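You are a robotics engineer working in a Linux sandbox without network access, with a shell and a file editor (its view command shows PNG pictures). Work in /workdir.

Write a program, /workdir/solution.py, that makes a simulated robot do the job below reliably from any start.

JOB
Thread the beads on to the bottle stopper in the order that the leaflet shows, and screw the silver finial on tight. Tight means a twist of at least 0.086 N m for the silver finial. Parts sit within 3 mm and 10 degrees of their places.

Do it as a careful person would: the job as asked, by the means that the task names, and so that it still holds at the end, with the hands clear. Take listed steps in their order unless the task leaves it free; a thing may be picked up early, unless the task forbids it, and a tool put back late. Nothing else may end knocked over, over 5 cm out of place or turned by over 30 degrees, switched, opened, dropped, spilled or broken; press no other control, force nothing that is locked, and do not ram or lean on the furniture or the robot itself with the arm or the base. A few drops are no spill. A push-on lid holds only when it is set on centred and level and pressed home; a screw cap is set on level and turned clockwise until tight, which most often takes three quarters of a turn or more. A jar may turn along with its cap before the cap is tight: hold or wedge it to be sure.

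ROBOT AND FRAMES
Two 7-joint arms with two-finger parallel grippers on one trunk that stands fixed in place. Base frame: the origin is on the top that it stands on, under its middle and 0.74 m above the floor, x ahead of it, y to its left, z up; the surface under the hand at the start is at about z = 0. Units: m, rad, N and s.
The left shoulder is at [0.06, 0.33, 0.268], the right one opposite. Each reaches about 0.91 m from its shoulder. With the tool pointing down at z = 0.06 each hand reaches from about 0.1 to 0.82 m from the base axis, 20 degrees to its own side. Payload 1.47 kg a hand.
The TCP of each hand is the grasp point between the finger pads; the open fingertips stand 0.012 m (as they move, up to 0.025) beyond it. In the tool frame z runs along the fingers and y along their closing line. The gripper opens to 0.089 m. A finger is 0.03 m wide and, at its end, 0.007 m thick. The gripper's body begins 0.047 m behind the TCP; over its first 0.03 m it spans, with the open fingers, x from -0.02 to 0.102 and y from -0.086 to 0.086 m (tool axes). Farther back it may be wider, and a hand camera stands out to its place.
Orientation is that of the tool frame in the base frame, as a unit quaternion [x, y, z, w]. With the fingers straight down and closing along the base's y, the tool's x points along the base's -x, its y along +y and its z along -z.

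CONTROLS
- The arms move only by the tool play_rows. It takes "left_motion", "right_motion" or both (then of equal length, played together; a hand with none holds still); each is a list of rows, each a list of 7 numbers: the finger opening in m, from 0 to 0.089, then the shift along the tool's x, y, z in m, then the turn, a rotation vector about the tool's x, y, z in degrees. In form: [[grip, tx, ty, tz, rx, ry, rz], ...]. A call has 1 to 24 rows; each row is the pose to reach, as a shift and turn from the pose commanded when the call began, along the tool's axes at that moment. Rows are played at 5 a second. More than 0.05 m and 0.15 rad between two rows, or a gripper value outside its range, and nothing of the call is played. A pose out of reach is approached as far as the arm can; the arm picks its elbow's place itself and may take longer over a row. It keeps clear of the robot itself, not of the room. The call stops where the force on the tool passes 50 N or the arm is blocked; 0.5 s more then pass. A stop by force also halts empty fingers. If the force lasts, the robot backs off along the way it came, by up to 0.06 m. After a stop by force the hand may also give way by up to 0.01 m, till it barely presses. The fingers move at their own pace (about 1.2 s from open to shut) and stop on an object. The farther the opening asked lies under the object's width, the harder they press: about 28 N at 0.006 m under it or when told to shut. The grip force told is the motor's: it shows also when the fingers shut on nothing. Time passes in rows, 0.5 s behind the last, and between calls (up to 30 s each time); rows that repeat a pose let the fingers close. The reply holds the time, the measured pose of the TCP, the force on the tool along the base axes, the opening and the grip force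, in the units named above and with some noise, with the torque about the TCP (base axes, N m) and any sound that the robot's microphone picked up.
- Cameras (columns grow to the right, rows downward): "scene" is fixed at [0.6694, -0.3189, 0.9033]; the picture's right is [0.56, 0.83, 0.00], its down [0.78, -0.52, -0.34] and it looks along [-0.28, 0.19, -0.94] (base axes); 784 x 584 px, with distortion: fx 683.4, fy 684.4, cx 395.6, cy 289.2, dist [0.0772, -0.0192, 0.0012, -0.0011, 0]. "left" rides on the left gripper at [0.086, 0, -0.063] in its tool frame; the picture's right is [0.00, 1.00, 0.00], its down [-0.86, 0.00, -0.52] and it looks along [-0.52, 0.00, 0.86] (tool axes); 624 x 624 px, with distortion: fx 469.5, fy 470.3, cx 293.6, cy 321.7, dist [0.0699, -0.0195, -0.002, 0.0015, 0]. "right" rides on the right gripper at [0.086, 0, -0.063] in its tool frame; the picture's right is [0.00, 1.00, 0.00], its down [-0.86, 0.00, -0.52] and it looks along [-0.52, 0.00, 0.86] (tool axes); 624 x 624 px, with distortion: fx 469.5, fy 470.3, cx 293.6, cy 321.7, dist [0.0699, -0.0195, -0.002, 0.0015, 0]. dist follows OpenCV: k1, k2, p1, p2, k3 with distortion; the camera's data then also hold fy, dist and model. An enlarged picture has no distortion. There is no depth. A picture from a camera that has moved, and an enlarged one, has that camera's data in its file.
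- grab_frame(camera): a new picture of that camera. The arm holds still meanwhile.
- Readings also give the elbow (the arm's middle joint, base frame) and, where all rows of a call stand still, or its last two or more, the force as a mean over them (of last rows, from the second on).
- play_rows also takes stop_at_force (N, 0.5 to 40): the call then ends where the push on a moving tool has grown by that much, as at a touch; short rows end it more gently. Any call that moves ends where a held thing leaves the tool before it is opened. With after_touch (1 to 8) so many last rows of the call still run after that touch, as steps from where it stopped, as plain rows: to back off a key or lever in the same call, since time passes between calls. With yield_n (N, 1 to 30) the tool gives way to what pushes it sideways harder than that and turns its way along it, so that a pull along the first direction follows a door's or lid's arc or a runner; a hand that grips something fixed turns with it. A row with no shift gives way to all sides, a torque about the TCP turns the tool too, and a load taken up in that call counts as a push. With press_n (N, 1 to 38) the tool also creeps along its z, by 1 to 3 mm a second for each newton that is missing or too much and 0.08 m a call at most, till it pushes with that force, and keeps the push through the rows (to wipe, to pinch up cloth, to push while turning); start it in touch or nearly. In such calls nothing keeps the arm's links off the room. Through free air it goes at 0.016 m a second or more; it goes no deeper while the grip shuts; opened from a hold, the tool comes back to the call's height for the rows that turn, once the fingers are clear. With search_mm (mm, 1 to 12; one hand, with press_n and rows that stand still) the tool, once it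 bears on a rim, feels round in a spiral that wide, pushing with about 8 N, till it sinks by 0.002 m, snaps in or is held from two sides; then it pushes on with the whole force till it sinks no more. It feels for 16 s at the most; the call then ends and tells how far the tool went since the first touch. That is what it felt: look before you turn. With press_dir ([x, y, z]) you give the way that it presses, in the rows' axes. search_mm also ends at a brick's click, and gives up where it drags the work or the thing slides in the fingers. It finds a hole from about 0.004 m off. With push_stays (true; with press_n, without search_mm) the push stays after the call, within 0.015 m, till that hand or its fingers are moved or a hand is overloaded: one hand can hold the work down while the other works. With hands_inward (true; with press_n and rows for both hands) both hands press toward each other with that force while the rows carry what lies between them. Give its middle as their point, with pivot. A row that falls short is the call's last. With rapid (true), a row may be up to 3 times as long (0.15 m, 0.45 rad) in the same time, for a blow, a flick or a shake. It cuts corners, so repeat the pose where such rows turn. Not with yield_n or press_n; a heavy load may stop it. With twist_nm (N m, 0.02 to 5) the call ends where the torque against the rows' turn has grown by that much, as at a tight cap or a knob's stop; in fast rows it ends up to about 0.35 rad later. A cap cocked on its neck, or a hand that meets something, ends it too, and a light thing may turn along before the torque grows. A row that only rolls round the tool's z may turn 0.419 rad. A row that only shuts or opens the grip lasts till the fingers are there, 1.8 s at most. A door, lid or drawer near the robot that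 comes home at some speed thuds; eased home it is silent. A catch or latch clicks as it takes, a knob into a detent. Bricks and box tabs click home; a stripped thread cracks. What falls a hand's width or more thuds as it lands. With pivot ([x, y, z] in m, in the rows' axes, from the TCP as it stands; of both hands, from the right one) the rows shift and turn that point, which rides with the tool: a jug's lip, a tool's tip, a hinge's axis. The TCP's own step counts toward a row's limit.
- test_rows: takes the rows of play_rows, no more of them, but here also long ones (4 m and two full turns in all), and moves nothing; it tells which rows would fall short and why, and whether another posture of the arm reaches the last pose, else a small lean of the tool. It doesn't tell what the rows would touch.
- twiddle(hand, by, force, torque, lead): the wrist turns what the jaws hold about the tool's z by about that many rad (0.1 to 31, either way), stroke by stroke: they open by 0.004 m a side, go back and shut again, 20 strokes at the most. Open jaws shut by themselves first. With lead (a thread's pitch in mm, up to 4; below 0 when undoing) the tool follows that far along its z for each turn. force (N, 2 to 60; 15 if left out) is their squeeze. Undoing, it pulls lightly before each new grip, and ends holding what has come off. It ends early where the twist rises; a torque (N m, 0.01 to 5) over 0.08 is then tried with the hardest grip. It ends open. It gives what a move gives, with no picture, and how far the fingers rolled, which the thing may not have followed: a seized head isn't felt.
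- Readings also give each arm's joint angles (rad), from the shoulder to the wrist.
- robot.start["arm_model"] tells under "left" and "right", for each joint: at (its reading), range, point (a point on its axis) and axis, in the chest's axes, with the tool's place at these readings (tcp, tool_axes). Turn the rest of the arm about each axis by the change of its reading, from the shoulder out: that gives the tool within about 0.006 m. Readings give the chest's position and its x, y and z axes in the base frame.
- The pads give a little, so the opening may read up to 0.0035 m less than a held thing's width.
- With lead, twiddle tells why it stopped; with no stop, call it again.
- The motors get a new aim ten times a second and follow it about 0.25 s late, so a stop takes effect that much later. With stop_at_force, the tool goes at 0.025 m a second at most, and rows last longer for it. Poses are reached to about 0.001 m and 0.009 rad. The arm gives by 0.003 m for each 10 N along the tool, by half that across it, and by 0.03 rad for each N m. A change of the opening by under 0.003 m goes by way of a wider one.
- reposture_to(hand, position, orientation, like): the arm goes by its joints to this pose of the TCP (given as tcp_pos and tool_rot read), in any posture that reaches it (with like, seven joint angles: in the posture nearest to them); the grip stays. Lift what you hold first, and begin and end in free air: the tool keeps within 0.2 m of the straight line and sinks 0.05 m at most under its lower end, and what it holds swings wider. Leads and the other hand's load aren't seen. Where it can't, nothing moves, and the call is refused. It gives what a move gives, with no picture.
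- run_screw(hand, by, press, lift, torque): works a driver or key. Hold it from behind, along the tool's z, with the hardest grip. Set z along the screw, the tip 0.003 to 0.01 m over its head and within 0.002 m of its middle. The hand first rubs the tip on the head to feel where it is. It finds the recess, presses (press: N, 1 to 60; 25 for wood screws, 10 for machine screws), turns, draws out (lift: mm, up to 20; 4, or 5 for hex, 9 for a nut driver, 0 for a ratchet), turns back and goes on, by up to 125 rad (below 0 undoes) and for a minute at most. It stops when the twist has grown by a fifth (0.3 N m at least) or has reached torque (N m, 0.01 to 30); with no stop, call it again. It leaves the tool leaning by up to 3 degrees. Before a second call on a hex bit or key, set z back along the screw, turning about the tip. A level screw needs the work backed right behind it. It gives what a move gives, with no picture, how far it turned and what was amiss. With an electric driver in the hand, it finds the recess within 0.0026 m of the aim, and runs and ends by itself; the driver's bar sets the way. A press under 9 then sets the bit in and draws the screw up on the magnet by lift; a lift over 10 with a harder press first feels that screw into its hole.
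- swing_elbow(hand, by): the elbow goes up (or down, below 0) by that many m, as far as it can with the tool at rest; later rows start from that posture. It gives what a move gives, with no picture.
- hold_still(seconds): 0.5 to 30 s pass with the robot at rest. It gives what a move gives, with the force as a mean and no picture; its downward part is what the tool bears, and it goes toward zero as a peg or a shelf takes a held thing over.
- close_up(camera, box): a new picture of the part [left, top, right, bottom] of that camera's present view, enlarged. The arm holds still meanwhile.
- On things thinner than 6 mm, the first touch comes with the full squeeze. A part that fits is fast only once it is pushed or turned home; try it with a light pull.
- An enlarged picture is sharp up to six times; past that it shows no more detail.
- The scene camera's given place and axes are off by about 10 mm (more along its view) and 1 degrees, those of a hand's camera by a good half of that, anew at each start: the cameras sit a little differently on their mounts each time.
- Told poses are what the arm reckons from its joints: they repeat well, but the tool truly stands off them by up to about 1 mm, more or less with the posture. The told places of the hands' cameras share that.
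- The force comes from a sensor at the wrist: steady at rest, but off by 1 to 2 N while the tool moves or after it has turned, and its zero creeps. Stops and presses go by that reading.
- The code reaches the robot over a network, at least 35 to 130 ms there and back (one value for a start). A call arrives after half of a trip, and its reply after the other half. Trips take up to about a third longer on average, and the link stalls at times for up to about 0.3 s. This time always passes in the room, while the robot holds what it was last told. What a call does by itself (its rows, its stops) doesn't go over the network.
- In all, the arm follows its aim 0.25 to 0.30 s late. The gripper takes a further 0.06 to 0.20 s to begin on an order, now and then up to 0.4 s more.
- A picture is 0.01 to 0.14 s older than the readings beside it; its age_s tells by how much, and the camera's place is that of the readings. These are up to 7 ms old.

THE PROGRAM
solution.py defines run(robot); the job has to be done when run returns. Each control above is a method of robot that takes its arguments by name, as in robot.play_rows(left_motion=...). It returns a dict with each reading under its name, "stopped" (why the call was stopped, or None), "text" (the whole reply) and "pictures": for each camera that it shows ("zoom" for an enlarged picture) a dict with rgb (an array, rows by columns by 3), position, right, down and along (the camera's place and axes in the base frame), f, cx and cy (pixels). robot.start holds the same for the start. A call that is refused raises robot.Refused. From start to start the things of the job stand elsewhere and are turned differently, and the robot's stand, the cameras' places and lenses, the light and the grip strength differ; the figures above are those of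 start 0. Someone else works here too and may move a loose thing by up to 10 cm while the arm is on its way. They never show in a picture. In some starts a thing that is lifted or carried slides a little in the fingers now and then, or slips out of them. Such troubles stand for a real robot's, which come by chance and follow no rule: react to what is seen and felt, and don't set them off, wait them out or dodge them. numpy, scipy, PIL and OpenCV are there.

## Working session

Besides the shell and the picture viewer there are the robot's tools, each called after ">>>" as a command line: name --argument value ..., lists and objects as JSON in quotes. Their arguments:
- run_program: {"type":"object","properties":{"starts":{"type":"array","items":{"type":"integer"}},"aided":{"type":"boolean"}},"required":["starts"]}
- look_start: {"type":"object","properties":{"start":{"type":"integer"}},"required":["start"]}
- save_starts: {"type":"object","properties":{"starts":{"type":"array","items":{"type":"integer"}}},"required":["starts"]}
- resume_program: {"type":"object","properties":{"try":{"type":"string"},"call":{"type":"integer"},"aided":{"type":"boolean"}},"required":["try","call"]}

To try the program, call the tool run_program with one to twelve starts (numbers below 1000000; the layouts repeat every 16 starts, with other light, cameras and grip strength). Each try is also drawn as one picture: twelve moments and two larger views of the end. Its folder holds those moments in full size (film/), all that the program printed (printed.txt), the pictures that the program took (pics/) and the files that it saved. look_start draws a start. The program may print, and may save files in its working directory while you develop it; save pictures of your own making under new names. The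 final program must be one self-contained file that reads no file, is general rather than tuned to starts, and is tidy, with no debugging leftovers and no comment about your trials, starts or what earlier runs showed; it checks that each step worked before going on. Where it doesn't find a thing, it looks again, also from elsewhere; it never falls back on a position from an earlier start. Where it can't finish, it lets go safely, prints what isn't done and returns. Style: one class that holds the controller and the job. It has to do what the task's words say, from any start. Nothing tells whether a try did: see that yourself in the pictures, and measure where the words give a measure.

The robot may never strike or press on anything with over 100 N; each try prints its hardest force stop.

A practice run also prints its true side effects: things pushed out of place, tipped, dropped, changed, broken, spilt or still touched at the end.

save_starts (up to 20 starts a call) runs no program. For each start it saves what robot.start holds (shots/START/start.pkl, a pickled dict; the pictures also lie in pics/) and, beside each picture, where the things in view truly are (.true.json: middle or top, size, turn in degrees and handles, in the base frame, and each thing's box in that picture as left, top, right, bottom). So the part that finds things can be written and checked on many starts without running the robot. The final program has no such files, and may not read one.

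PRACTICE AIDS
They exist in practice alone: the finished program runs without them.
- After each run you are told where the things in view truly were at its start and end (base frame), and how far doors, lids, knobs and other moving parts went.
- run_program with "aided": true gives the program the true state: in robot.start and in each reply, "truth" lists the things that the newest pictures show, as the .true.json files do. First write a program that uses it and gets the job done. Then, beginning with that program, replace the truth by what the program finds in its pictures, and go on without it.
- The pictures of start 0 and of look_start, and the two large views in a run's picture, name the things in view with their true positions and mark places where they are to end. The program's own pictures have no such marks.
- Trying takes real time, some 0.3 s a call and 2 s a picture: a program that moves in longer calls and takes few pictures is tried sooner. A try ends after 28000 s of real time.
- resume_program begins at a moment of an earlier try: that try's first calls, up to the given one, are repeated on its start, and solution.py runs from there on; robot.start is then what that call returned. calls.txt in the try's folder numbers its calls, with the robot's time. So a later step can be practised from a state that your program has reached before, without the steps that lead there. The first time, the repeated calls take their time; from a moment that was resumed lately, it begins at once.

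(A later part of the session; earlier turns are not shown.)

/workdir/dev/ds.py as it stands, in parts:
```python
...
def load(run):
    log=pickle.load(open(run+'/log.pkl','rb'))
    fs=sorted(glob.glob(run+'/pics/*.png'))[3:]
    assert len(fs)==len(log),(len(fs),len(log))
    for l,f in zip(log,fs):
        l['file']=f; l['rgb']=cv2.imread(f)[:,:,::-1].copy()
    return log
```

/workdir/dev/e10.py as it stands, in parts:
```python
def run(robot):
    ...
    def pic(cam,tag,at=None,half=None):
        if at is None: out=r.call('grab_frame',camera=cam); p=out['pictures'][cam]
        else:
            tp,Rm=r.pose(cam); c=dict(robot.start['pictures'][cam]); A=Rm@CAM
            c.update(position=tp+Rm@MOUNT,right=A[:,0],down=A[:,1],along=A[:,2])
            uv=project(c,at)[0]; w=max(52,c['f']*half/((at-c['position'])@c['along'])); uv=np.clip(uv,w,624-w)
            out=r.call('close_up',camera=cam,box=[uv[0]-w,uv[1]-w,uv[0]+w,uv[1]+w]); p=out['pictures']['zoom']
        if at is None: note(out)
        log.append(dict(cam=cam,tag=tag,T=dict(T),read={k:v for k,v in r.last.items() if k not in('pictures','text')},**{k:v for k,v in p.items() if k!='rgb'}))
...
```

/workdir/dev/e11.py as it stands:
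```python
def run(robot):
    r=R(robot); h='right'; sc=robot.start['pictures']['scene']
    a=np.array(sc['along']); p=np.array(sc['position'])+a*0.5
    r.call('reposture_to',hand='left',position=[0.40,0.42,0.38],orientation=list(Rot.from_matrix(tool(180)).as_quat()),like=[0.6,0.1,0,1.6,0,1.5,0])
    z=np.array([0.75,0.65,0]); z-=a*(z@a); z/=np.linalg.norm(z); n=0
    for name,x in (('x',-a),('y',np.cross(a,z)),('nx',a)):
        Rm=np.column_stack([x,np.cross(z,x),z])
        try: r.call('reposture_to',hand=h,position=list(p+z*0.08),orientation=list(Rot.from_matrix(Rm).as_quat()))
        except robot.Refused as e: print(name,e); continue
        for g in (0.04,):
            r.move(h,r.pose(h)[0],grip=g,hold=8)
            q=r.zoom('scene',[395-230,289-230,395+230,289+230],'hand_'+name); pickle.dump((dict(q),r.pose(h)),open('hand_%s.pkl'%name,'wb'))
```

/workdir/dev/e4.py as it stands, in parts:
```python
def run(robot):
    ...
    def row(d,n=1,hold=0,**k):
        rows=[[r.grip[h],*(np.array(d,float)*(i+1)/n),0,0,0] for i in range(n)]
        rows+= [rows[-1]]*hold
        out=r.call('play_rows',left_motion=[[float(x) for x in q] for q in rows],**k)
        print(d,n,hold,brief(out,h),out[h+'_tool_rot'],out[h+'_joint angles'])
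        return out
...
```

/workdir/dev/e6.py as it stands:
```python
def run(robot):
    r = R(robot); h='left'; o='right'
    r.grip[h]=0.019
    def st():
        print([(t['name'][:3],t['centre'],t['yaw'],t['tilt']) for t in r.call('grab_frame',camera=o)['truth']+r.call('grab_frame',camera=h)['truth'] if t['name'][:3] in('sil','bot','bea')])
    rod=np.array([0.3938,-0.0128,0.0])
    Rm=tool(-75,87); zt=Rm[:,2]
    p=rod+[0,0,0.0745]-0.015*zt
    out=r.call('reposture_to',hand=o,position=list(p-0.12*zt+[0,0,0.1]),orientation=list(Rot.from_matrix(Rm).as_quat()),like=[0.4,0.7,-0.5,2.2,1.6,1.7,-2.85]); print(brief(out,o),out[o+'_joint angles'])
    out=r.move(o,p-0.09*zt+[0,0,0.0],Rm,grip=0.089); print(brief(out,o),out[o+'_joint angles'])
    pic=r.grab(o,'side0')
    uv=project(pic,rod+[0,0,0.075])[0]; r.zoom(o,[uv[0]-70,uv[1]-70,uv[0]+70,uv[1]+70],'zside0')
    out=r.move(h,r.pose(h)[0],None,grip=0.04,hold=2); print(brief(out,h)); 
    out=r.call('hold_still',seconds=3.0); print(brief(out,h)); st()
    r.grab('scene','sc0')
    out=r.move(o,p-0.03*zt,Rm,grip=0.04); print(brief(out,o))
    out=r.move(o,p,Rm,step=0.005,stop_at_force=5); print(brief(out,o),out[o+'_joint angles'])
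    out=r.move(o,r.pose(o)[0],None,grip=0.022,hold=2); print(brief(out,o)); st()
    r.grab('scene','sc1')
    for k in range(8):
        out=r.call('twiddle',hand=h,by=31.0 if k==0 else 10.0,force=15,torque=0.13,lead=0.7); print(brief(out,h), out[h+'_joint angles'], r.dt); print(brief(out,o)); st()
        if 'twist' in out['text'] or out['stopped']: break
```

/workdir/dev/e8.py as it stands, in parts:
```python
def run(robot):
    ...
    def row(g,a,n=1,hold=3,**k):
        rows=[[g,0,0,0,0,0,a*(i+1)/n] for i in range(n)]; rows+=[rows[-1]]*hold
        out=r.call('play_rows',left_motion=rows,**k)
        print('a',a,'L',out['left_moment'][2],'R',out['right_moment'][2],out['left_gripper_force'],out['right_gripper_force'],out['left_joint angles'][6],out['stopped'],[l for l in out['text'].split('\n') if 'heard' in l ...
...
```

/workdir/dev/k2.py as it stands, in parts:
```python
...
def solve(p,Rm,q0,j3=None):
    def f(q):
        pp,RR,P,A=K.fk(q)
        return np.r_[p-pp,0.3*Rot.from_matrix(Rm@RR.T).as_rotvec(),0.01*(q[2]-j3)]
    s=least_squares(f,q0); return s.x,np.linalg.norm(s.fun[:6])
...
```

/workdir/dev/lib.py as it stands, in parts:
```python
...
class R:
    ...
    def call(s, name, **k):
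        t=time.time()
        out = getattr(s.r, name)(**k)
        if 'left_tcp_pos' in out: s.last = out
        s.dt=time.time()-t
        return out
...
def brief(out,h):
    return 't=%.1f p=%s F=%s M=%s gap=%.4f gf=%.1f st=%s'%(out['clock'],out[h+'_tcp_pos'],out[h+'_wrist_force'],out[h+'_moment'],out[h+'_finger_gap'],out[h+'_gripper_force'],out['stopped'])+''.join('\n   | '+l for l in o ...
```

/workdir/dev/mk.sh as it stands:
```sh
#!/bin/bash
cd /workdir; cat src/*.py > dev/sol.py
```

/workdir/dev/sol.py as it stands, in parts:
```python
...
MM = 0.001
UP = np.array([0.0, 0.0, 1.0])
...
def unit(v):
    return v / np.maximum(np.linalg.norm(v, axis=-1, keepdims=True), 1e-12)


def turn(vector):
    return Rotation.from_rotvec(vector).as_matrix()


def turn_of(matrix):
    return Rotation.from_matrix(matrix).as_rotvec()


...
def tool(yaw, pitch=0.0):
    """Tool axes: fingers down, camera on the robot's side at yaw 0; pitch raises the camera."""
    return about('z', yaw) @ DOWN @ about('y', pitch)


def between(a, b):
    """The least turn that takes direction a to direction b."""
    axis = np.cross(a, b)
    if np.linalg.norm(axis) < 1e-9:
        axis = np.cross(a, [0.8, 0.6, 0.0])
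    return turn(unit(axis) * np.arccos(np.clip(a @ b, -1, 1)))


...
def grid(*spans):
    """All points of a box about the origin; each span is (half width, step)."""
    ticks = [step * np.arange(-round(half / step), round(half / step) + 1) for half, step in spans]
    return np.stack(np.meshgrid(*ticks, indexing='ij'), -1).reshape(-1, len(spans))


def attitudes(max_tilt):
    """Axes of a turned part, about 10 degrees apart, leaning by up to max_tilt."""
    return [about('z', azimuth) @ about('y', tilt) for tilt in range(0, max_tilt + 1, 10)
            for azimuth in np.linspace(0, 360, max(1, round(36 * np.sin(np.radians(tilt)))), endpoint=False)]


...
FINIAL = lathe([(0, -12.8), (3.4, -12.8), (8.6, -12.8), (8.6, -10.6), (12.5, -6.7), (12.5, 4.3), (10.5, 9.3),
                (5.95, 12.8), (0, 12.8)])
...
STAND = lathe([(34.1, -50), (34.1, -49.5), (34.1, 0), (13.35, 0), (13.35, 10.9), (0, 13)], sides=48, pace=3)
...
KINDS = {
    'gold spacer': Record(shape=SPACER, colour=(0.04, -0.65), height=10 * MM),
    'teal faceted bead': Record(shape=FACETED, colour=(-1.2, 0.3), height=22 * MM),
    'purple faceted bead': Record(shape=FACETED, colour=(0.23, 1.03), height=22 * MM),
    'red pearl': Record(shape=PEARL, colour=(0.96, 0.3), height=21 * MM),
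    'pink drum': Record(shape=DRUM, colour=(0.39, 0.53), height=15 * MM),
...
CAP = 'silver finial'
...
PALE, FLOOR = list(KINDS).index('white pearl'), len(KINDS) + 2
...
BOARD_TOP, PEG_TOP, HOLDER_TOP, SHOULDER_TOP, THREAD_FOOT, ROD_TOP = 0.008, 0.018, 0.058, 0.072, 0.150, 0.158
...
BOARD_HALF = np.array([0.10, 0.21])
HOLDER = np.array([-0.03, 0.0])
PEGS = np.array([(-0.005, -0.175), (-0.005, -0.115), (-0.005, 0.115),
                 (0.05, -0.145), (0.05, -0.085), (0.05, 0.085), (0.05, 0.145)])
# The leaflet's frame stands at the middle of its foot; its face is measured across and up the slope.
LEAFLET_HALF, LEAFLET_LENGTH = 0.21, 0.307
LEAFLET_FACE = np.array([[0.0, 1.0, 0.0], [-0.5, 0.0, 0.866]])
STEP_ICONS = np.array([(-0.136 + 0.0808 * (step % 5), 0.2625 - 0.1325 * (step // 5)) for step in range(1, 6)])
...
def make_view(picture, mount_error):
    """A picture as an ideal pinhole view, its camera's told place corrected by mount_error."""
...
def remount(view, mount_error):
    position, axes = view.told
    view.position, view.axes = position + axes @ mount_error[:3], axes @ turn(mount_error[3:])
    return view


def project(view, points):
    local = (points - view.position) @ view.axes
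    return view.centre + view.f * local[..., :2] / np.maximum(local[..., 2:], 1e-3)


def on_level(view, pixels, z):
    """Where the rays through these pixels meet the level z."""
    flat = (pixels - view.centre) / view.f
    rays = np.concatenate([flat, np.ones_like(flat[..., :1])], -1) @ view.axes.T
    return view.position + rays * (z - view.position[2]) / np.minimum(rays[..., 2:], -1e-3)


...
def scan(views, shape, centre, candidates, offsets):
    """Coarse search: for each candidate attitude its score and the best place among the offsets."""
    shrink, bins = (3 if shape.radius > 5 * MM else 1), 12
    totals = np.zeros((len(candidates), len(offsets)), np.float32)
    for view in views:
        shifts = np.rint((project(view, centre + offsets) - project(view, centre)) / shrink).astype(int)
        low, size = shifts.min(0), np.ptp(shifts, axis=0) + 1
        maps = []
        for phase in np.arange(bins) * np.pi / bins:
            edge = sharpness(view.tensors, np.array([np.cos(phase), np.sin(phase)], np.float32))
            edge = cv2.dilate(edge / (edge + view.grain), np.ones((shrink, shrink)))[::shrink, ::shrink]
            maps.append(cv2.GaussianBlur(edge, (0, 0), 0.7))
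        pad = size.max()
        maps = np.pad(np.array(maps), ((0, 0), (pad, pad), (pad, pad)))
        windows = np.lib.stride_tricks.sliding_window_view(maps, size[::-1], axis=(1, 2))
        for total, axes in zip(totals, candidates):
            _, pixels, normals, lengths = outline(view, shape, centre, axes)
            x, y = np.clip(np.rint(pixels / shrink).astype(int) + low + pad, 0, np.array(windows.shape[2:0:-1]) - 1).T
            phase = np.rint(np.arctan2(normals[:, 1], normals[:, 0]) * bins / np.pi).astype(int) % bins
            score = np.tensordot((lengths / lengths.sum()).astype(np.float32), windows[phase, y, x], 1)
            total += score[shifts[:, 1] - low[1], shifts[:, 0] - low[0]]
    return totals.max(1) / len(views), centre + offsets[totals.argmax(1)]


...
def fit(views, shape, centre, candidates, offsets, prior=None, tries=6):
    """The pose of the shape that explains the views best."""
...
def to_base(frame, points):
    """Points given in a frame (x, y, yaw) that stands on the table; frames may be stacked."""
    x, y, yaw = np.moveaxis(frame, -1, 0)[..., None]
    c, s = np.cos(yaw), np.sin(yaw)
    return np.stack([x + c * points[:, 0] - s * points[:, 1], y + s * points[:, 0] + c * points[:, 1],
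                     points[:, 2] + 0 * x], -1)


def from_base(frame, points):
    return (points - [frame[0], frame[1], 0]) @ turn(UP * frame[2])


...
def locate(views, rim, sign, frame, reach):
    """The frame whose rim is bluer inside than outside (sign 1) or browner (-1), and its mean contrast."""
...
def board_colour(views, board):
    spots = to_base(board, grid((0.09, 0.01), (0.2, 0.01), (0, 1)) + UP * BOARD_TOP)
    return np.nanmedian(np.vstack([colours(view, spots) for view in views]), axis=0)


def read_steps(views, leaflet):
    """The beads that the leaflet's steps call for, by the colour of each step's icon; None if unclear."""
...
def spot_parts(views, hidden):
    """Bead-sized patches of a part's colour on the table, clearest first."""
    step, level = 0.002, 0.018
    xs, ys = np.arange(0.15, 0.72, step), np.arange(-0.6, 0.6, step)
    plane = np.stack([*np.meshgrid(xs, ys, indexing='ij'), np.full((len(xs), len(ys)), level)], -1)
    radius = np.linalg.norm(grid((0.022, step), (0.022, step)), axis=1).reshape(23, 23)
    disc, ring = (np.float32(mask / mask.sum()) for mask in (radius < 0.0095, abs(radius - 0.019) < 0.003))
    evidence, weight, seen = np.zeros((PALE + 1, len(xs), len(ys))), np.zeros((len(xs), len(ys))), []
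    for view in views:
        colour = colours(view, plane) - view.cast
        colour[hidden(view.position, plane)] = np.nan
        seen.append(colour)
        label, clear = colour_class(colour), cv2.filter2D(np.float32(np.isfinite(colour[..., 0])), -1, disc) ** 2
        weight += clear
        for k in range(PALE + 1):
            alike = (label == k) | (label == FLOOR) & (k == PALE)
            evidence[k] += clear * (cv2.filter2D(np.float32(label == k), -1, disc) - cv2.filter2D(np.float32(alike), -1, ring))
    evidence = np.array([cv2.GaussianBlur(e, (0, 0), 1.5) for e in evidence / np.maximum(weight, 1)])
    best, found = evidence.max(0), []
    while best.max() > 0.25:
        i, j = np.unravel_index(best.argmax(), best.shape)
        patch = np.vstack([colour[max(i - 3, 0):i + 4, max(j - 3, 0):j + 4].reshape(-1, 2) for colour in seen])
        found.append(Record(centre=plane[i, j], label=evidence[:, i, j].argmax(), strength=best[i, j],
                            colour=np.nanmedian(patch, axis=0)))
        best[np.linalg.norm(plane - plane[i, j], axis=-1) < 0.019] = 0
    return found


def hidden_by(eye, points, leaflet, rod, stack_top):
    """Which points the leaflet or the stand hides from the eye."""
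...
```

```bash
cd /workdir && cp -r src src_old && python3 - <<'EOF'
import re
p='src/b_shapes.py'; s=open(p).read()
s=re.sub(r"ROD_TIP = .*\n","",s)
s=s.replace("LEAFLET_HALF, LEAFLET_LENGTH = 0.21, 0.307","LEAFLET_HALF, LEAFLET_TOP = 0.21, 0.266")
open(p,'w').write(s)
p='src/c_vision.py'; s=open(p).read()
s=s.replace("shrink, bins = (3 if shape.radius > 5 * MM else 1), 12","shrink, bins = 3, 12")
s+='''

def belief(centre, axis, spread, degrees):
    """A prior for fit: the centre is known to within spread (x, y, z), the axis to within some degrees."""
    return centre, axis, np.diag(1 / np.r_[spread, np.radians([degrees] * 3)])


def fit_stand(view, guess, reach, depth_error=0.0):
    """The stopper's holder in one view, whose distance may be off by depth_error."""
    sight, offsets = unit(guess - view.position), grid((reach, MM), (reach, MM), (0, 1))
    starts = guess + grid((depth_error, 7 * MM)) * sight
    return max((fit([view], STAND, start, [np.eye(3)], offsets, belief(start, UP, (0.1, 0.1, 0.01), 0.02))
                for start in starts), key=lambda pose: pose.score)


def solve_mount(sightings, holder):
    """The camera's mount error and the holder's place that explain all (view, pixel) sightings of the holder."""
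    def misfit(x):
        rows = [x[:3] / 0.006, x[3:6] / 0.009, [(x[8] - HOLDER_TOP) / 0.0005]]
        for view, pixel in sightings:
            remount(view, x[:6])
            rows.append((project(view, x[6:]) - pixel) * np.linalg.norm(x[6:] - view.position) / view.f / 0.0004)
        return np.concatenate(rows)

    x = least_squares(misfit, np.r_[np.zeros(6), holder], x_scale=MM, loss='cauchy', f_scale=3).x
    return x[:6], x[6:]
'''
open(p,'w').write(s)
p='src/d_survey.py'; s=open(p).read()
s=s.replace("while best.max() > 0.25:","while best.max() > 0.3:")
open(p,'w').write(s)
EOF
cat > src/e_arm.py <<'EOF'


# ---------------------------------------------------------------- arms and grasps

FINGERTIP = 0.0245  # beyond the TCP, with the fingers about a bead apart
PLAY = 0.009  # how much wider than a part the fingers open


def make_arm(start, name):
    model, camera = start['arm_model'][name], start['pictures'][name]
    axes = Rotation.from_quat(start[name + '_tool_rot']).as_matrix()
    chest = np.array(start['chest position'])
    return Record(name=name, side=1 if name == 'left' else -1, home=np.array(model['at']),
                  limits=np.array(model['range']), points=chest + model['point'], lines=unit(np.array(model['axis'])),
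                  tcp=chest + model['tcp'], tool=Rotation.from_matrix(np.array(model['tool_axes']).T).as_matrix(),
                  eye=(np.array(camera['position']) - start[name + '_tcp_pos']) @ axes,
                  eye_axes=axes.T @ np.array([camera['right'], camera['down'], camera['along']]).T,
                  f=camera['f'], centre=np.array([camera['cx'], camera['cy']]), size=len(camera['rgb']),
                  mount_error=np.zeros(6), cast=np.zeros(2), opening=0.089, parked=False, grip=None)


def forward(arm, joints):
    """The tool's pose, and a point on each joint's axis with its direction."""
    axes, shift, points, lines = np.eye(3), np.zeros(3), [], []
    for point, line, step in zip(arm.points, arm.lines, turn(arm.lines * (joints - arm.home)[:, None])):
        points.append(axes @ point + shift)
        lines.append(axes @ line)
        axes, shift = axes @ step, shift + axes @ (point - step @ point)
    return axes @ arm.tcp + shift, axes @ arm.tool, np.array(points), np.array(lines)


def posture(arm, room, position, axes):
    """Joint angles for this pose, or None. The shoulder stays turned inward, which keeps it off the leaflet."""
    wrist = position - 0.2 * axes[:, 2] - arm.points[0]
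    heading = -arm.side * np.arctan2(wrist[1], wrist[0])
    for shoulder in max(heading, 0.6) + np.array([0.0, -0.3, 0.4, 0.8]):
        joints = np.array([shoulder, 0.1, heading - shoulder, 1.8, 0.0, 1.5, 0.0])
        _, now, _, lines = forward(arm, joints)
        joints[6] = turn_of(between(axes[:, 2], now[:, 2]) @ axes @ now.T) @ lines[6]
        for _ in range(25):
            here, now, points, lines = forward(arm, joints)
            error = np.r_[position - here, 0.3 * turn_of(axes @ now.T)]
            if np.linalg.norm(error) < 0.5 * MM:
                joints[6] = (joints[6] + np.pi) % (2 * np.pi) - np.pi
                within = np.all(joints > arm.limits[:, 0] + 0.12) and np.all(joints < arm.limits[:, 1] - 0.12)
                if within and joints[3] > 0.7 and clearance(room, np.linspace(points[3], points[5], 8)) > 0.06:
                    return joints
                break
            jacobian = np.vstack([np.cross(lines, here - points).T, 0.3 * lines.T])[:, 1:]
            step = np.linalg.solve(jacobian.T @ jacobian + 1e-4 * np.eye(6), jacobian.T @ error)
            joints[1:] += step * min(1, 0.4 / abs(step).max())
    return None


def travel_height(axes):
    """From this height on, a hand with these axes passes over the stopper."""
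    return 0.255 + 0.065 * np.hypot(*axes[:2, 2])


def overhead(position, axes):
    return np.r_[position[:2], max(position[2], travel_height(axes))]


def hand_points(width, opening):
    """Points that fill the hand, in the tool's frame, with all that the fingers sweep while they close on width."""
    shut, wide, tip = width / 2 / MM, opening / 2 / MM, FINGERTIP / MM
    blocks = [  # x, y and z ranges and the spacing, in mm; each block is mirrored in y
        (-15, 15, shut, wide + 7, -12, tip, 4), (-8, 8, wide, wide + 12, -15, tip - 9, 5),  # finger
        (-15, 15, 0, wide + 18, -47, -12, 8), (-7, 7, wide, wide + 33, -38, -22, 8),  # links
        (-7, 7, wide + 30, wide + 50, -80, -38, 10),
        (-25, 25, 0, 52, -85, -47, 12), (-35, 35, 0, 50, -145, -85, 12), (-57, -32, 0, 16, -122, -86, 9),  # body
        (72, 110, 0, 14, -104, -64, 13), (30, 80, 0, 6, -120, -85, 9),  # camera and bracket
        (-40, 40, 0, 50, -270, -145, 27)]  # wrist
    points = np.vstack([np.stack(np.meshgrid(*(np.linspace(low, high, 2 + int((high - low) / block[6]))
                                               for low, high in np.reshape(block[:6], (3, 2)))), -1).reshape(-1, 3)
                        for block in blocks]) * MM
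    return np.vstack([points, points * [1, -1, 1]])


def headroom(room, points):
    """The least height of these points over the table or the board."""
    over_board = (abs(from_base(room.board, points)[:, :2]) < BOARD_HALF + 0.003).all(1)
    return (points[:, 2] - BOARD_TOP * over_board).min()


def clearance(room, points):
    """The least distance from these points to the leaflet and to the upright cylinders that stand for all else."""
    local = from_base(room.leaflet, points)
    least = np.max([local @ np.cross(*LEAFLET_FACE), abs(local[:, 1]) - LEAFLET_HALF, local[:, 2] - LEAFLET_TOP], 0).min()
    for x, y, radius, top in room.columns:
        low = points[points[:, 2] < top + 0.07]
        least = np.maximum(np.hypot(low[:, 0] - x, low[:, 1] - y) - radius, low[:, 2] - top).min(initial=least)
    return least


def make_grip(kind, centre, axis):
    """How a part lies in the tool's frame; lean is the tool's pitch that stands it upright."""
    lean = np.degrees(np.arctan2(axis[0], -axis[2]))
    if kind != CAP and not -70 < lean <= 110:
        return make_grip(kind, centre, -axis)
    return Record(kind=kind, centre=centre, axis=axis, lean=lean)


def plan_grasps(room, kind, part):
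    """Ways to pinch the part across its axis without touching anything else, best first."""
    width = 2 * KINDS[kind].shape.radius
    points, grasps = hand_points(width, width + PLAY), []
    for yaw in np.degrees(np.arctan2(part.axis[1], part.axis[0])) + np.arange(0, 360, 15):
        skew = abs(tool(yaw)[:, 1] @ part.axis)
        for pitch in (0, 6, -6, 12, -12, 20, -20, 30, -30, 38, -38, 47, 58) if skew < 0.15 else ():
            axes = tool(yaw, pitch)
            turned = points @ axes.T
            for offset in (0, 4 * MM, -4 * MM, 8 * MM, -8 * MM):
                position = part.centre - axes @ [offset, 0, FINGERTIP - 6 * MM]
                position[2] += max(0, 1.7 * MM - headroom(room, position + turned))
                grip = make_grip(kind, (part.centre - position) @ axes, part.axis @ axes)
                aside, bite = abs(grip.centre[0]) / MM, (FINGERTIP - grip.centre[2]) / MM
                if bite < 0.8 or aside > 10:
                    continue
                free = min(clearance(room, position + turned) / MM, 8)
                cost = (-free + 3 * max(2.5 - free, 0) + 0.15 * aside + 0.2 * max(5 - bite, 0) ** 2 + 10 * skew
                        + (pitch / 40) ** 2 + min((grip.lean / (40 if grip.lean > 0 else 30)) ** 2, 12)
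                        + 0.2 * (1 - axes[0, 0]))
                if free > -2:
                    grasps.append(Record(position=position, axes=axes, grip=grip, free=free * MM, cost=cost))
    return sorted(grasps, key=lambda grasp: grasp.cost)
EOF
cat > src/f_job.py <<'EOF'


# ---------------------------------------------------------------- controller and job

# Looks at the stopper that tell a camera's mount error: yaw, pitch, the place in the picture, extra height.
CALIBRATION_LOOKS = [(180, 0, (0, -0.1), 0.08), (180, 0, (0, -0.05), 0), (260, 0, (-0.25, -0.3), 0),
                     (200, 0, (0.28, -0.2), 0), (120, 22, (0, 0.05), 0), (90, 0, (-0.25, -0.1), 0),
                     (30, 0, (0.25, -0.3), 0)]
GOOD_FIT = 0.42
ATTEMPTS = 6
TIGHT, AIMED_TWIST = 0.086, 0.13  # N m
THREAD_PITCH = 0.7 * MM


class StopperBuilder:
    """Drives both arms and does the job."""

    def __init__(self, robot):
        self.robot, self.state = robot, robot.start
        self.arms = [make_arm(robot.start, name) for name in ('left', 'right')]
        self.arm = self.arms[0]
        self.board, self.leaflet = np.array([0.43, 0.0, 0.0]), np.array([0.26, 0.0, 0.0])
        self.spots = []
        self.stack_top = SHOULDER_TOP
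        self.to_do = ['read the leaflet', 'thread the beads', 'screw the finial on']

    # ------------------------------------------------------------ the job

    def work(self):
        try:
            self.survey(0)
            order = self.read_leaflet()
            self.to_do = [f'thread the {kind}' for kind in order] + ['screw the finial on tight']
            for kind in order:
                self.add(kind)
                self.stack_top += KINDS[kind].height
                self.to_do.pop(0)
            self.fit_finial()
            self.to_do.pop(0)
        except RuntimeError as trouble:
            print(f'Stopped: {trouble}.')
        self.withdraw()
        print('Not done: ' + ', '.join(self.to_do) + '.' if self.to_do else 'Done.')

    def add(self, kind):
        """Gets a part on to the rod, wherever it goes meanwhile."""
        for attempt in range(1, ATTEMPTS + 1):
            try:
                self.pick(*self.find(kind))
                self.thread()
            except RuntimeError as trouble:
                print(f'The {kind}: {trouble}.')
                self.put_down()
            if self.see_on_stack(kind):
                return
            self.survey(attempt)
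        raise RuntimeError(f'the {kind} did not get on to the stopper')

    def fit_finial(self):
        for _ in range(3):
            self.add(CAP)
            holding = self.hold_stopper()
            self.arm = self.other_arm()
            finial = self.see_on_stack(CAP)
            tight = finial and self.screw(finial.centre)
            self.arm = holding
            self.let_go(0.05)
            if tight:
                return
            if self.see_on_stack(CAP):
                break
            self.survey(1)
        raise RuntimeError('the finial did not come tight')

    def withdraw(self):
        """Leaves both hands empty and clear of the work."""
        for self.arm in (self.arm, self.other_arm()):
            for step in (self.put_down, self.park):
                try:
                    step()
                except RuntimeError as trouble:
                    print(f'The {self.arm.name} arm: {trouble}.')

    # ------------------------------------------------------------ finding things

    def rod(self, height=0.0):
        return to_base(self.board, np.array([[*HOLDER, height]]))[0]

    def room(self, without=None):
        """What the hands must keep off, without the part at the given place."""
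        x, y, _ = self.rod()
        columns = [(x, y, 0.0345, HOLDER_TOP), (x, y, 0.0137, self.stack_top), (x, y, 0.003, ROD_TOP)]
        columns += [(x, y, 0.004, PEG_TOP) for x, y, _ in to_base(self.board, np.c_[PEGS, PEGS[:, 0]])]
        columns += [(*spot.centre[:2], 0.017, 0.035) for spot in self.spots
                    if without is None or np.linalg.norm((spot.centre - without)[:2]) > 0.015]
        return Record(board=self.board, leaflet=self.leaflet, columns=columns)

    def hidden(self, eye, points):
        return hidden_by(eye, points, self.leaflet, self.rod(), self.stack_top)

    def overview(self, attempt):
        """Two wide views of this arm's side of the table, from other places at each attempt."""
        y = self.arm.side * (0.17, 0.3, 0.06)[attempt % 3]
        looks = [((0.38, y, 0.38), tool(0, 15)), ((0.46, y, 0.39), tool(180, 20))]
        return [self.picture() for position, axes in looks if self.travel(np.array(position), axes)]

    def find_board(self, views):
        board, contrast = locate(views, board_rim, -1, self.board, (0.15, 0.25, 1.57))
        if contrast > 0.015:
            self.board = board
        return contrast > 0.015

    def survey(self, attempt):
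        """Finds the board, the leaflet and the loose parts with both hand cameras."""
        views = []
        for arm in (self.arm, self.other_arm()):
            self.use(arm)
            own = self.overview(attempt)
            if not arm.mount_error.any():
                if not self.find_board(own) and not self.find_board(self.overview(1) + self.overview(2)):
                    raise RuntimeError('the bead board is not to be seen')
                self.calibrate()
                arm.cast = board_colour([remount(view, arm.mount_error) for view in own], self.board)
            for view in own:
                view.cast = arm.cast
            views += own
        self.find_board(views)
        self.leaflet = locate(views, leaflet_rim, 1, self.leaflet, (0.12, 0.2, 0.5))[0]
        self.find_stand(tool(self.arm.side * 135))
        self.spots = spot_parts(views, self.hidden)

    def calibrate(self):
        """Learns how the hand's camera sits on its mount by looking at the holder from all round."""
        sightings, holder = [], np.r_[self.board[:2], HOLDER_TOP]
        for yaw, pitch, place, extra in CALIBRATION_LOOKS:
            if self.look_at(holder, tool(self.arm.side * yaw, pitch), place, extra):
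                reach = 0.02 if sightings else 0.05
                view = self.zoom(holder, 0.04 + reach)
                stand = fit_stand(view, holder, reach, depth_error=0.021)
                if stand.score > GOOD_FIT:
                    sightings.append((view, project(view, stand.centre)))
                    self.arm.mount_error, holder = solve_mount(sightings, holder)
        if len(sightings) < 5:
            raise RuntimeError('the stopper is not to be seen')
        self.set_holder(holder)

    def set_holder(self, holder):
        if from_base(self.board, holder)[0] > 0:
            self.board[2] += np.pi
        self.board[:2] += (holder - self.rod())[:2]

    def find_stand(self, axes):
        """Measures where the stopper stands now; the board under it is loose."""
        for attempt, reach in enumerate((0.012, 0.04, 0.04)):
            holder = self.rod(HOLDER_TOP)
            if self.look_at(holder, axes, (0, -0.1)):
                view = self.zoom(holder, 0.04 + reach)
                stand = fit_stand(view, holder, reach)
                if stand.score > GOOD_FIT:
                    return self.set_holder(on_level(view, project(view, stand.centre), HOLDER_TOP))
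            self.find_board(self.overview(2 + attempt))
            axes = tool(self.arm.side * (200 - 140 * attempt))
        raise RuntimeError('the stopper is not to be seen')

    def read_leaflet(self):
        views = []
        for across in (0.03, -0.08, 0.12):
            target = to_base(self.leaflet, np.array([[across, STEP_ICONS[0, 1]]]) @ LEAFLET_FACE)[0]
            if self.look_at(target, tool(180, -28), (0, 0), 0.12):
                views.append(self.picture())
                order = read_steps(views, self.leaflet)
                if order and abs(SHOULDER_TOP + sum(KINDS[kind].height for kind in order) - THREAD_FOOT) < 0.004:
                    print('The leaflet shows: ' + ', '.join(order) + '.')
                    return order
        raise RuntimeError('the leaflet could not be read')

    def find(self, kind):
        """A loose part of this kind and its pose; of two alike, the one nearer to the stopper."""
        label, tried = min(list(KINDS).index(kind), PALE), []
        for _ in range(4):
            spots = [spot for spot in self.spots if spot.label == label
                     and all(np.linalg.norm(spot.centre - place) > 0.012 for place in tried)]
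            if not spots:
                break
            if label == PALE:
                spot = min(spots, key=lambda s: np.linalg.norm(s.colour - KINDS[kind].colour) - 0.3 * s.strength)
            else:
                spot = min(spots, key=lambda s: np.linalg.norm(s.centre - self.rod()) + (s.strength < 0.4))
            tried.append(spot.centre)
            part = self.inspect(kind, spot)
            if part:
                return kind, part
        raise RuntimeError('not found')

    def inspect(self, kind, spot):
        """Looks at a spot closely from three sides; the pose of the part there, or None if it is not of this kind."""
        self.use(self.arms[int(spot.centre[1] < 0)])
        close, wide = [], []
        rim = spot.centre + grid((0.014, 0.014), (0.014, 0.014), (0, 1)) * [1, 1, 0]
        for yaws in ((180, 0, 165, 195), (120, 300, 135, 105), (60, 240, 45, 225)):
            for axes in (tool(self.arm.side * yaw) for yaw in yaws):
                eye = self.lookout(spot.centre, axes, (0, 0.05)) + axes @ self.arm.eye
                if self.hidden(eye, rim).mean() < 0.3 and self.look_at(spot.centre, axes, (0, 0.05)):
                    close.append(self.zoom(spot.centre, 0.03))
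                    wide.append(self.picture())
                    break
        if len(close) < 2:
            return None
        self.spots = [old for old in self.spots if np.linalg.norm(old.centre - spot.centre) > 0.12] + [
            new for new in spot_parts(wide, self.hidden) if np.linalg.norm(new.centre - spot.centre) <= 0.12]
        offsets = grid((0.01, MM), (0.01, MM), (0.012, MM))
        parts = {rival: fit(close, KINDS[rival].shape, spot.centre, attitudes(180 if rival == CAP else 90), offsets)
                 for rival in (list(KINDS)[PALE:] if spot.label == PALE else [kind])}
        part = max(parts.values(), key=lambda pose: pose.score)
        coloured = any(new.label == spot.label and np.linalg.norm((new.centre - part.centre)[:2]) < 0.012
                       for new in self.spots)
        return part if part is parts[kind] and part.score > GOOD_FIT and coloured else None

    def see_on_stack(self, kind):
        """The part's pose if it is seen to sit on top of the stack, else None."""
        shape, height = KINDS[kind].shape, KINDS[kind].height
        for yaws in ((135, 50), (190, 265)):
            self.find_stand(tool(self.arm.side * yaws[0]))
            place = self.rod(self.stack_top + height / 2 + (0.002 if kind == CAP else 0))
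            views = [self.zoom(place, 0.028)]
            if self.look_at(place, tool(self.arm.side * yaws[1]), (0, 0.05)):
                views.append(self.zoom(place, 0.028))
            part = fit(views, shape, place, [np.eye(3)], grid((0.002, MM), (0.002, MM), (0.004, MM)),
                       belief(place, UP, (0.002, 0.002, 0.004), 2))
            if part.score > GOOD_FIT and np.linalg.norm(part.centre - place) < 0.0045:
                return part
        return None

    # ------------------------------------------------------------ picking and threading

    def pick(self, kind, part):
        room, shape = self.room(without=part.centre), KINDS[kind].shape
        arm, grasp = self.choose_grasp(room, plan_grasps(room, kind, part))
        self.use(arm)
        if not self.travel(overhead(grasp.position, grasp.axes), grasp.axes):
            raise RuntimeError('no way there')
        self.set_fingers(2 * shape.radius + PLAY)
        guard = {'stop_at_force': 6} if grasp.free < 0.007 else {}
        self.glide(grasp.position + 0.045 * UP, grasp.axes, **guard)
        seen = fit([self.zoom(part.centre, 0.028)], shape, part.centre, [part.axes], grid((0.004, MM), (0.004, MM), (0, 1)),
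                   belief(part.centre, part.axis, (0.003, 0.003, 0.0003), 2))
        if seen.score < 0.8 * GOOD_FIT or np.linalg.norm(seen.centre - part.centre) > 0.005:
            raise RuntimeError('no longer where it was')
        position = grasp.position + (seen.centre - part.centre) * [1, 1, 0]
        self.glide(position + 0.035 * UP, grasp.axes)
        self.glide(position + 0.005 * UP, grasp.axes, stop_at_force=5)
        if self.touch(position, grasp.axes) and np.linalg.norm(self.pose()[0] - position) > 0.002:
            raise RuntimeError('the fingers met something')
        self.set_fingers(2 * shape.radius - 0.009)
        arm.grip = grasp.grip
        self.check_grip()
        self.spots = [spot for spot in self.spots if np.linalg.norm((spot.centre - part.centre)[:2]) > 0.015]
        self.rise()

    def choose_grasp(self, room, grasps):
        """The best of the grasps that an arm reaches, and that arm."""
        for grasp in grasps[:60]:
            for arm in (self.arm, self.other_arm()):
                ends = (grasp.position, overhead(grasp.position, grasp.axes))
                low, high = (posture(arm, room, position, grasp.axes) for position in ends)
                if low is not None and high is not None and abs(low - high).max() < 1.2:
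                    return arm, grasp
        raise RuntimeError('no room to take hold of it')

    def check_grip(self):
        width = 2 * KINDS[self.arm.grip.kind].shape.radius
        if not width - 0.006 < self.reading('finger_gap') < width + 0.004:
            raise RuntimeError('not between the fingers')

    def measure_grip(self):
        """Sees how the held part lies in the fingers; tells by how much its rim has moved since the last look."""
        self.check_grip()
        old, (position, axes) = self.arm.grip, self.pose()
        centre, axis = position + axes @ old.centre, axes @ old.axis
        view = self.zoom(centre, 0.028)
        candidates = [turn(axes @ np.radians([roll, pitch, 0])) @ between(UP, axis)
                      for pitch in range(-60, 61, 10) for roll in (-10, 0, 10)]
        sideways = between(view.axes[:, 2], unit(centre - view.position)) @ view.axes
        part = fit([view], KINDS[old.kind].shape, centre, candidates, grid((0.003, MM / 2), (0.012, MM / 2), (0, 1)) @ sideways.T,
                   belief(centre, axis, (0.003, 0.003, 0.003), 20))
        if part.score < 0.8 * GOOD_FIT:
            raise RuntimeError('not to be made out in the fingers')
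        self.arm.grip = make_grip(old.kind, (part.centre - position) @ axes, part.axis @ axes)
        return np.linalg.norm(part.centre - centre) + 0.012 * np.linalg.norm(part.axis - axis)

    def upright(self, yaw, centre):
        """The tool's pose that stands the held part upright with its middle there."""
        grip = self.arm.grip
        axes = tool(yaw, grip.lean)
        axes = between(axes @ grip.axis, UP) @ axes
        return centre - axes @ grip.centre, axes

    def threading_yaw(self):
        room, lean = self.room(), self.arm.grip.lean
        for yaw in self.arm.side * np.array((110, 90, 135, 75, 180) if lean > -20 else (270, 250, 290, 225, 180)):
            poses = [self.upright(yaw, self.rod(height)) for height in (0.105, 0.19)]
            if -65 < lean < 100 and all(posture(self.arm, room, *pose) is not None for pose in poses):
                return yaw
        raise RuntimeError('it has to be set down and taken anew')

    def thread(self):
        """Lowers the held part over the rod's tip and lets it go there."""
        kind = self.arm.grip.kind
        half, width = KINDS[kind].height / 2, 2 * KINDS[kind].shape.radius
        self.measure_grip()
        yaw = self.threading_yaw()
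        self.find_stand(tool(yaw, np.clip(self.arm.grip.lean, -15, 45)))
        tip, sidesteps = self.rod(ROD_TOP + half), [0, 0, 1.5 * MM, -1.5 * MM]
        for _ in range(8):
            self.glide(*self.upright(yaw, tip + 0.014 * UP))
            if self.measure_grip() > 0.0025:
                continue
            aim = tip + sidesteps.pop(0) * tool(yaw)[:, 0]
            self.glide(*self.upright(yaw, aim + 0.003 * UP))
            blocked = self.touch(*self.upright(yaw, aim - 0.009 * UP))
            position, axes = self.pose()
            if (tip - position - axes @ self.arm.grip.centre)[2] > (0.002 if kind == CAP else 0.005):
                if not blocked:
                    self.lower_on_rod(yaw, aim)
                return self.let_go(width + PLAY)
            self.glide(position + 0.008 * UP, axes)
            if not sidesteps:
                break
        raise RuntimeError('it does not go on to the rod')

    def lower_on_rod(self, yaw, tip):
        """Takes the bead down until the fingers near the stack or the rod nears the palm."""
        position, axes = self.upright(yaw, tip)
        lowest = (position + np.array([[0.015, 0, FINGERTIP], [-0.015, 0, FINGERTIP]]) @ axes.T)[:, 2].min()
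        bottom = min(lowest, ROD_TOP)
        drop = min(bottom - self.stack_top - 0.003, tip[2] - ROD_TOP + 0.052)
        if drop > 0.011:
            self.touch(position - drop * UP, axes, pace=0.004)

    def put_down(self):
        """Sets whatever the hand holds on a free place, as upright as the hand can turn it."""
        grip = self.arm.grip
        if grip is None or self.reading('finger_gap') < 2 * KINDS[grip.kind].shape.radius - 0.008:
            return self.let_go(max(self.arm.opening, 0.045))
        room, pitch = self.room(), np.clip(grip.lean, -30, 50)
        axes = tool(self.arm.side * (110 if pitch > 0 else 250), pitch)
        hand = (hand_points(0.02, 0.04) - grip.centre) @ axes.T
        places = np.array([0.44, self.arm.side * 0.17, 0.009]) + grid((0.06, 0.02), (0.12, 0.02), (0, 1))
        places = [place for place in places if headroom(room, place + grid((0.02, 0.02), (0.02, 0.02), (0, 1)))
                  == headroom(room, place[None])]
        place = max(places, key=lambda at: min(clearance(room, at + hand), clearance(room, at[None]) - 0.03))
        position = place - axes @ grip.centre
        if self.travel(overhead(position, axes), axes):
            self.glide(position + 0.028 * UP, axes)
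            self.touch(position - 0.006 * UP, axes, pace=0.0015)
            self.let_go(0.04)

    # ------------------------------------------------------------ screwing

    def hold_stopper(self):
        """Takes hold of the stopper's shoulder from the side, so that it cannot turn along; returns that arm."""
        for arm in self.arms[::-1]:
            self.use(arm)
            self.find_stand(tool(arm.side * 135))
            room = self.room()
            for axes in (tool(arm.side * yaw, 87) for yaw in (75, 90, 60, 105, 120)):
                position = self.rod(0.077) - 0.015 * axes[:, 2]
                start = position - 0.07 * axes[:, 2]
                hand = hand_points(0.05, 0.05) @ axes.T
                if (min(clearance(room, at + hand) for at in (position, start)) > 0
                        and posture(arm, room, position, axes) is not None and self.travel(overhead(start, axes), axes)):
                    self.set_fingers(0.05)
                    self.glide(start + 0.02 * UP, axes)
                    self.glide(start, axes, stop_at_force=6)
                    self.glide(position, axes, stop_at_force=6)
                    self.set_fingers(0.012)
                    if abs(self.reading('finger_gap') - 2 * STAND.radii[3]) > 0.005:
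                        raise RuntimeError('the stopper is not between the fingers')
                    return arm
        raise RuntimeError('no room to hold the stopper')

    def screw(self, centre):
        """Runs the finial down with a light grip, then tightens it with a firm one; tells whether it is tight."""
        axes, width = tool(self.arm.side * 135 + 132), 2 * FINIAL.radius
        position = centre + (FINGERTIP - 6 * MM) * UP
        if not self.travel(overhead(position, axes), axes):
            raise RuntimeError('no way to the finial')
        self.set_fingers(width + PLAY)
        self.glide(position + 0.025 * UP, axes)
        self.glide(position, axes, stop_at_force=5)
        twist = 0.0
        for _ in range(14):
            twist = self.stroke(264, width - 0.006, axes)
            if twist is None or twist > 0.045:
                break
        for _ in range(12):
            if twist is None or twist > AIMED_TWIST:
                break
            twist = self.stroke(24, width - 0.016, axes)
        self.let_go(width + PLAY)
        finial = self.see_on_stack(CAP)
        return twist and twist > 1.15 * TIGHT and finial and centre[2] - finial.centre[2] > 0.002

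    def stroke(self, degrees, squeeze, axes):
        """Turns the finial clockwise and takes the open fingers back; the twist that it bore, None if it is gone."""
        self.set_fingers(squeeze)
        if self.reading('finger_gap') < 2 * FINIAL.radius - 0.0045:
            return None
        self.roll(degrees, press_n=3)
        loaded = self.reading('moment')[2]
        self.set_fingers(2 * FINIAL.radius + PLAY)
        twist = abs(loaded - self.reading('moment')[2])
        self.roll(-degrees)
        return twist

    # ------------------------------------------------------------ moving the working arm

    def call(self, control, **arguments):
        try:
            reply = getattr(self.robot, control)(**arguments)
        except self.robot.Refused as refusal:
            raise RuntimeError(f'{control} was refused: {refusal}') from refusal
        if 'left_tcp_pos' in reply:
            self.state = reply
        return reply

    def reading(self, name):
        return np.array(self.state[f'{self.arm.name}_{name}'])

    def pose(self):
        return self.reading('tcp_pos'), Rotation.from_quat(self.reading('tool_rot')).as_matrix()

    def other_arm(self):
        return self.arms[self.arm is self.arms[0]]

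    def use(self, arm):
        """Makes this the working arm and has the other one wait out of its way."""
        self.arm = self.arms[arm is self.arms[0]]
        self.park()
        self.arm = arm

    def park(self):
        if not self.arm.parked and not self.travel(np.array([0.46, self.arm.side * 0.42, 0.38]), tool(180)):
            raise RuntimeError('no way to the waiting place')
        self.arm.parked = True

    def play(self, rows, **options):
        """Plays rows of (shift, turn in degrees); the reason why they stopped early, if they did."""
        self.arm.parked = False
        motion = [[float(value) for value in (self.arm.opening, *row)] for row in rows]
        return self.call('play_rows', **{self.arm.name + '_motion': motion}, **options)['stopped']

    def set_fingers(self, opening):
        if opening != self.arm.opening:
            self.arm.opening = opening
            self.play([np.zeros(6)])

    def let_go(self, opening):
        self.arm.grip = None
        self.set_fingers(opening)
        self.rise()

    def roll(self, degrees, **options):
        count = int(np.ceil(abs(degrees) / 24))
        stopped = self.play([(0, 0, 0, 0, 0, degrees * (i + 1) / count) for i in range(count)], **options)
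        if stopped:
            raise RuntimeError(f'the wrist was stopped ({stopped})')

    def follow(self, position, axes, pace, **options):
        """Moves the tool along a straight line, by pace for each row; the reason why it stopped early, if it did."""
        while True:
            here, now = self.pose()
            way = np.r_[(position - here) @ now, np.degrees(turn_of(now.T @ axes))]
            count = int(max(np.linalg.norm(way[:3]) / pace, np.linalg.norm(way[3:]) / 8)) + 1
            stopped = self.play([way * (i + 1) / count for i in range(min(count, 24))], **options)
            if stopped or count <= 24 or np.linalg.norm(self.pose()[0] - here) < MM:
                return stopped

    def glide(self, position, axes, **options):
        stopped = self.follow(position, axes, 0.005 if options else 0.03, **options)
        if stopped or np.linalg.norm(self.pose()[0] - position) > 0.004:
            raise RuntimeError(f'the hand did not get there ({stopped or "out of reach"})')

    def touch(self, position, axes, pace=MM):
        """Creeps toward a pose; tells whether a light touch ended that early."""
        return bool(self.follow(position, axes, pace, stop_at_force=4))

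    def rise(self, height=0.0):
        position, axes = self.pose()
        height = max(height, travel_height(axes))
        if position[2] < height - 0.01:
            self.glide(np.r_[position[:2], height], axes)

    def travel(self, position, axes):
        """Goes over everything to a pose in free air; tells whether there was a way."""
        joints = posture(self.arm, self.room(), position, axes)
        if joints is None:
            return False
        self.rise(travel_height(axes))
        self.arm.parked = False
        try:
            reply = self.call('reposture_to', hand=self.arm.name, position=position.tolist(), like=joints.tolist(),
                              orientation=Rotation.from_matrix(axes).as_quat().tolist())
        except RuntimeError:
            return False
        if reply['stopped']:
            raise RuntimeError(f'the arm was stopped ({reply["stopped"]})')
        return True

    # ------------------------------------------------------------ the working arm's camera

    def lookout(self, target, axes, place, extra=0.0):
        """The TCP's position at travel height from which the target shows at this place in the picture."""
        ray, eye = axes @ self.arm.eye_axes @ [*place, 1], axes @ self.arm.eye
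        return target + ray * (travel_height(axes) + extra + eye[2] - target[2]) / ray[2] - eye

    def look_at(self, target, axes, place, extra=0.0):
        position = self.lookout(target, axes, place, extra)
        hand = position + hand_points(0.02, self.arm.opening) @ axes.T
        return clearance(self.room(), hand) > 0.025 and self.travel(position, axes)

    def picture(self):
        view = make_view(self.call('grab_frame', camera=self.arm.name)['pictures'][self.arm.name], self.arm.mount_error)
        view.cast = self.arm.cast
        return view

    def zoom(self, target, half_width):
        """An enlarged view of the target and this much around it."""
        arm, (position, axes) = self.arm, self.pose()
        camera = Record(told=(position + axes @ arm.eye, axes @ arm.eye_axes), f=arm.f, centre=arm.centre)
        remount(camera, arm.mount_error)
        half = np.clip(arm.f * half_width / ((target - camera.position) @ camera.axes[:, 2]), arm.size / 12, arm.size / 3)
        middle = np.clip(project(camera, target), half, arm.size - half)
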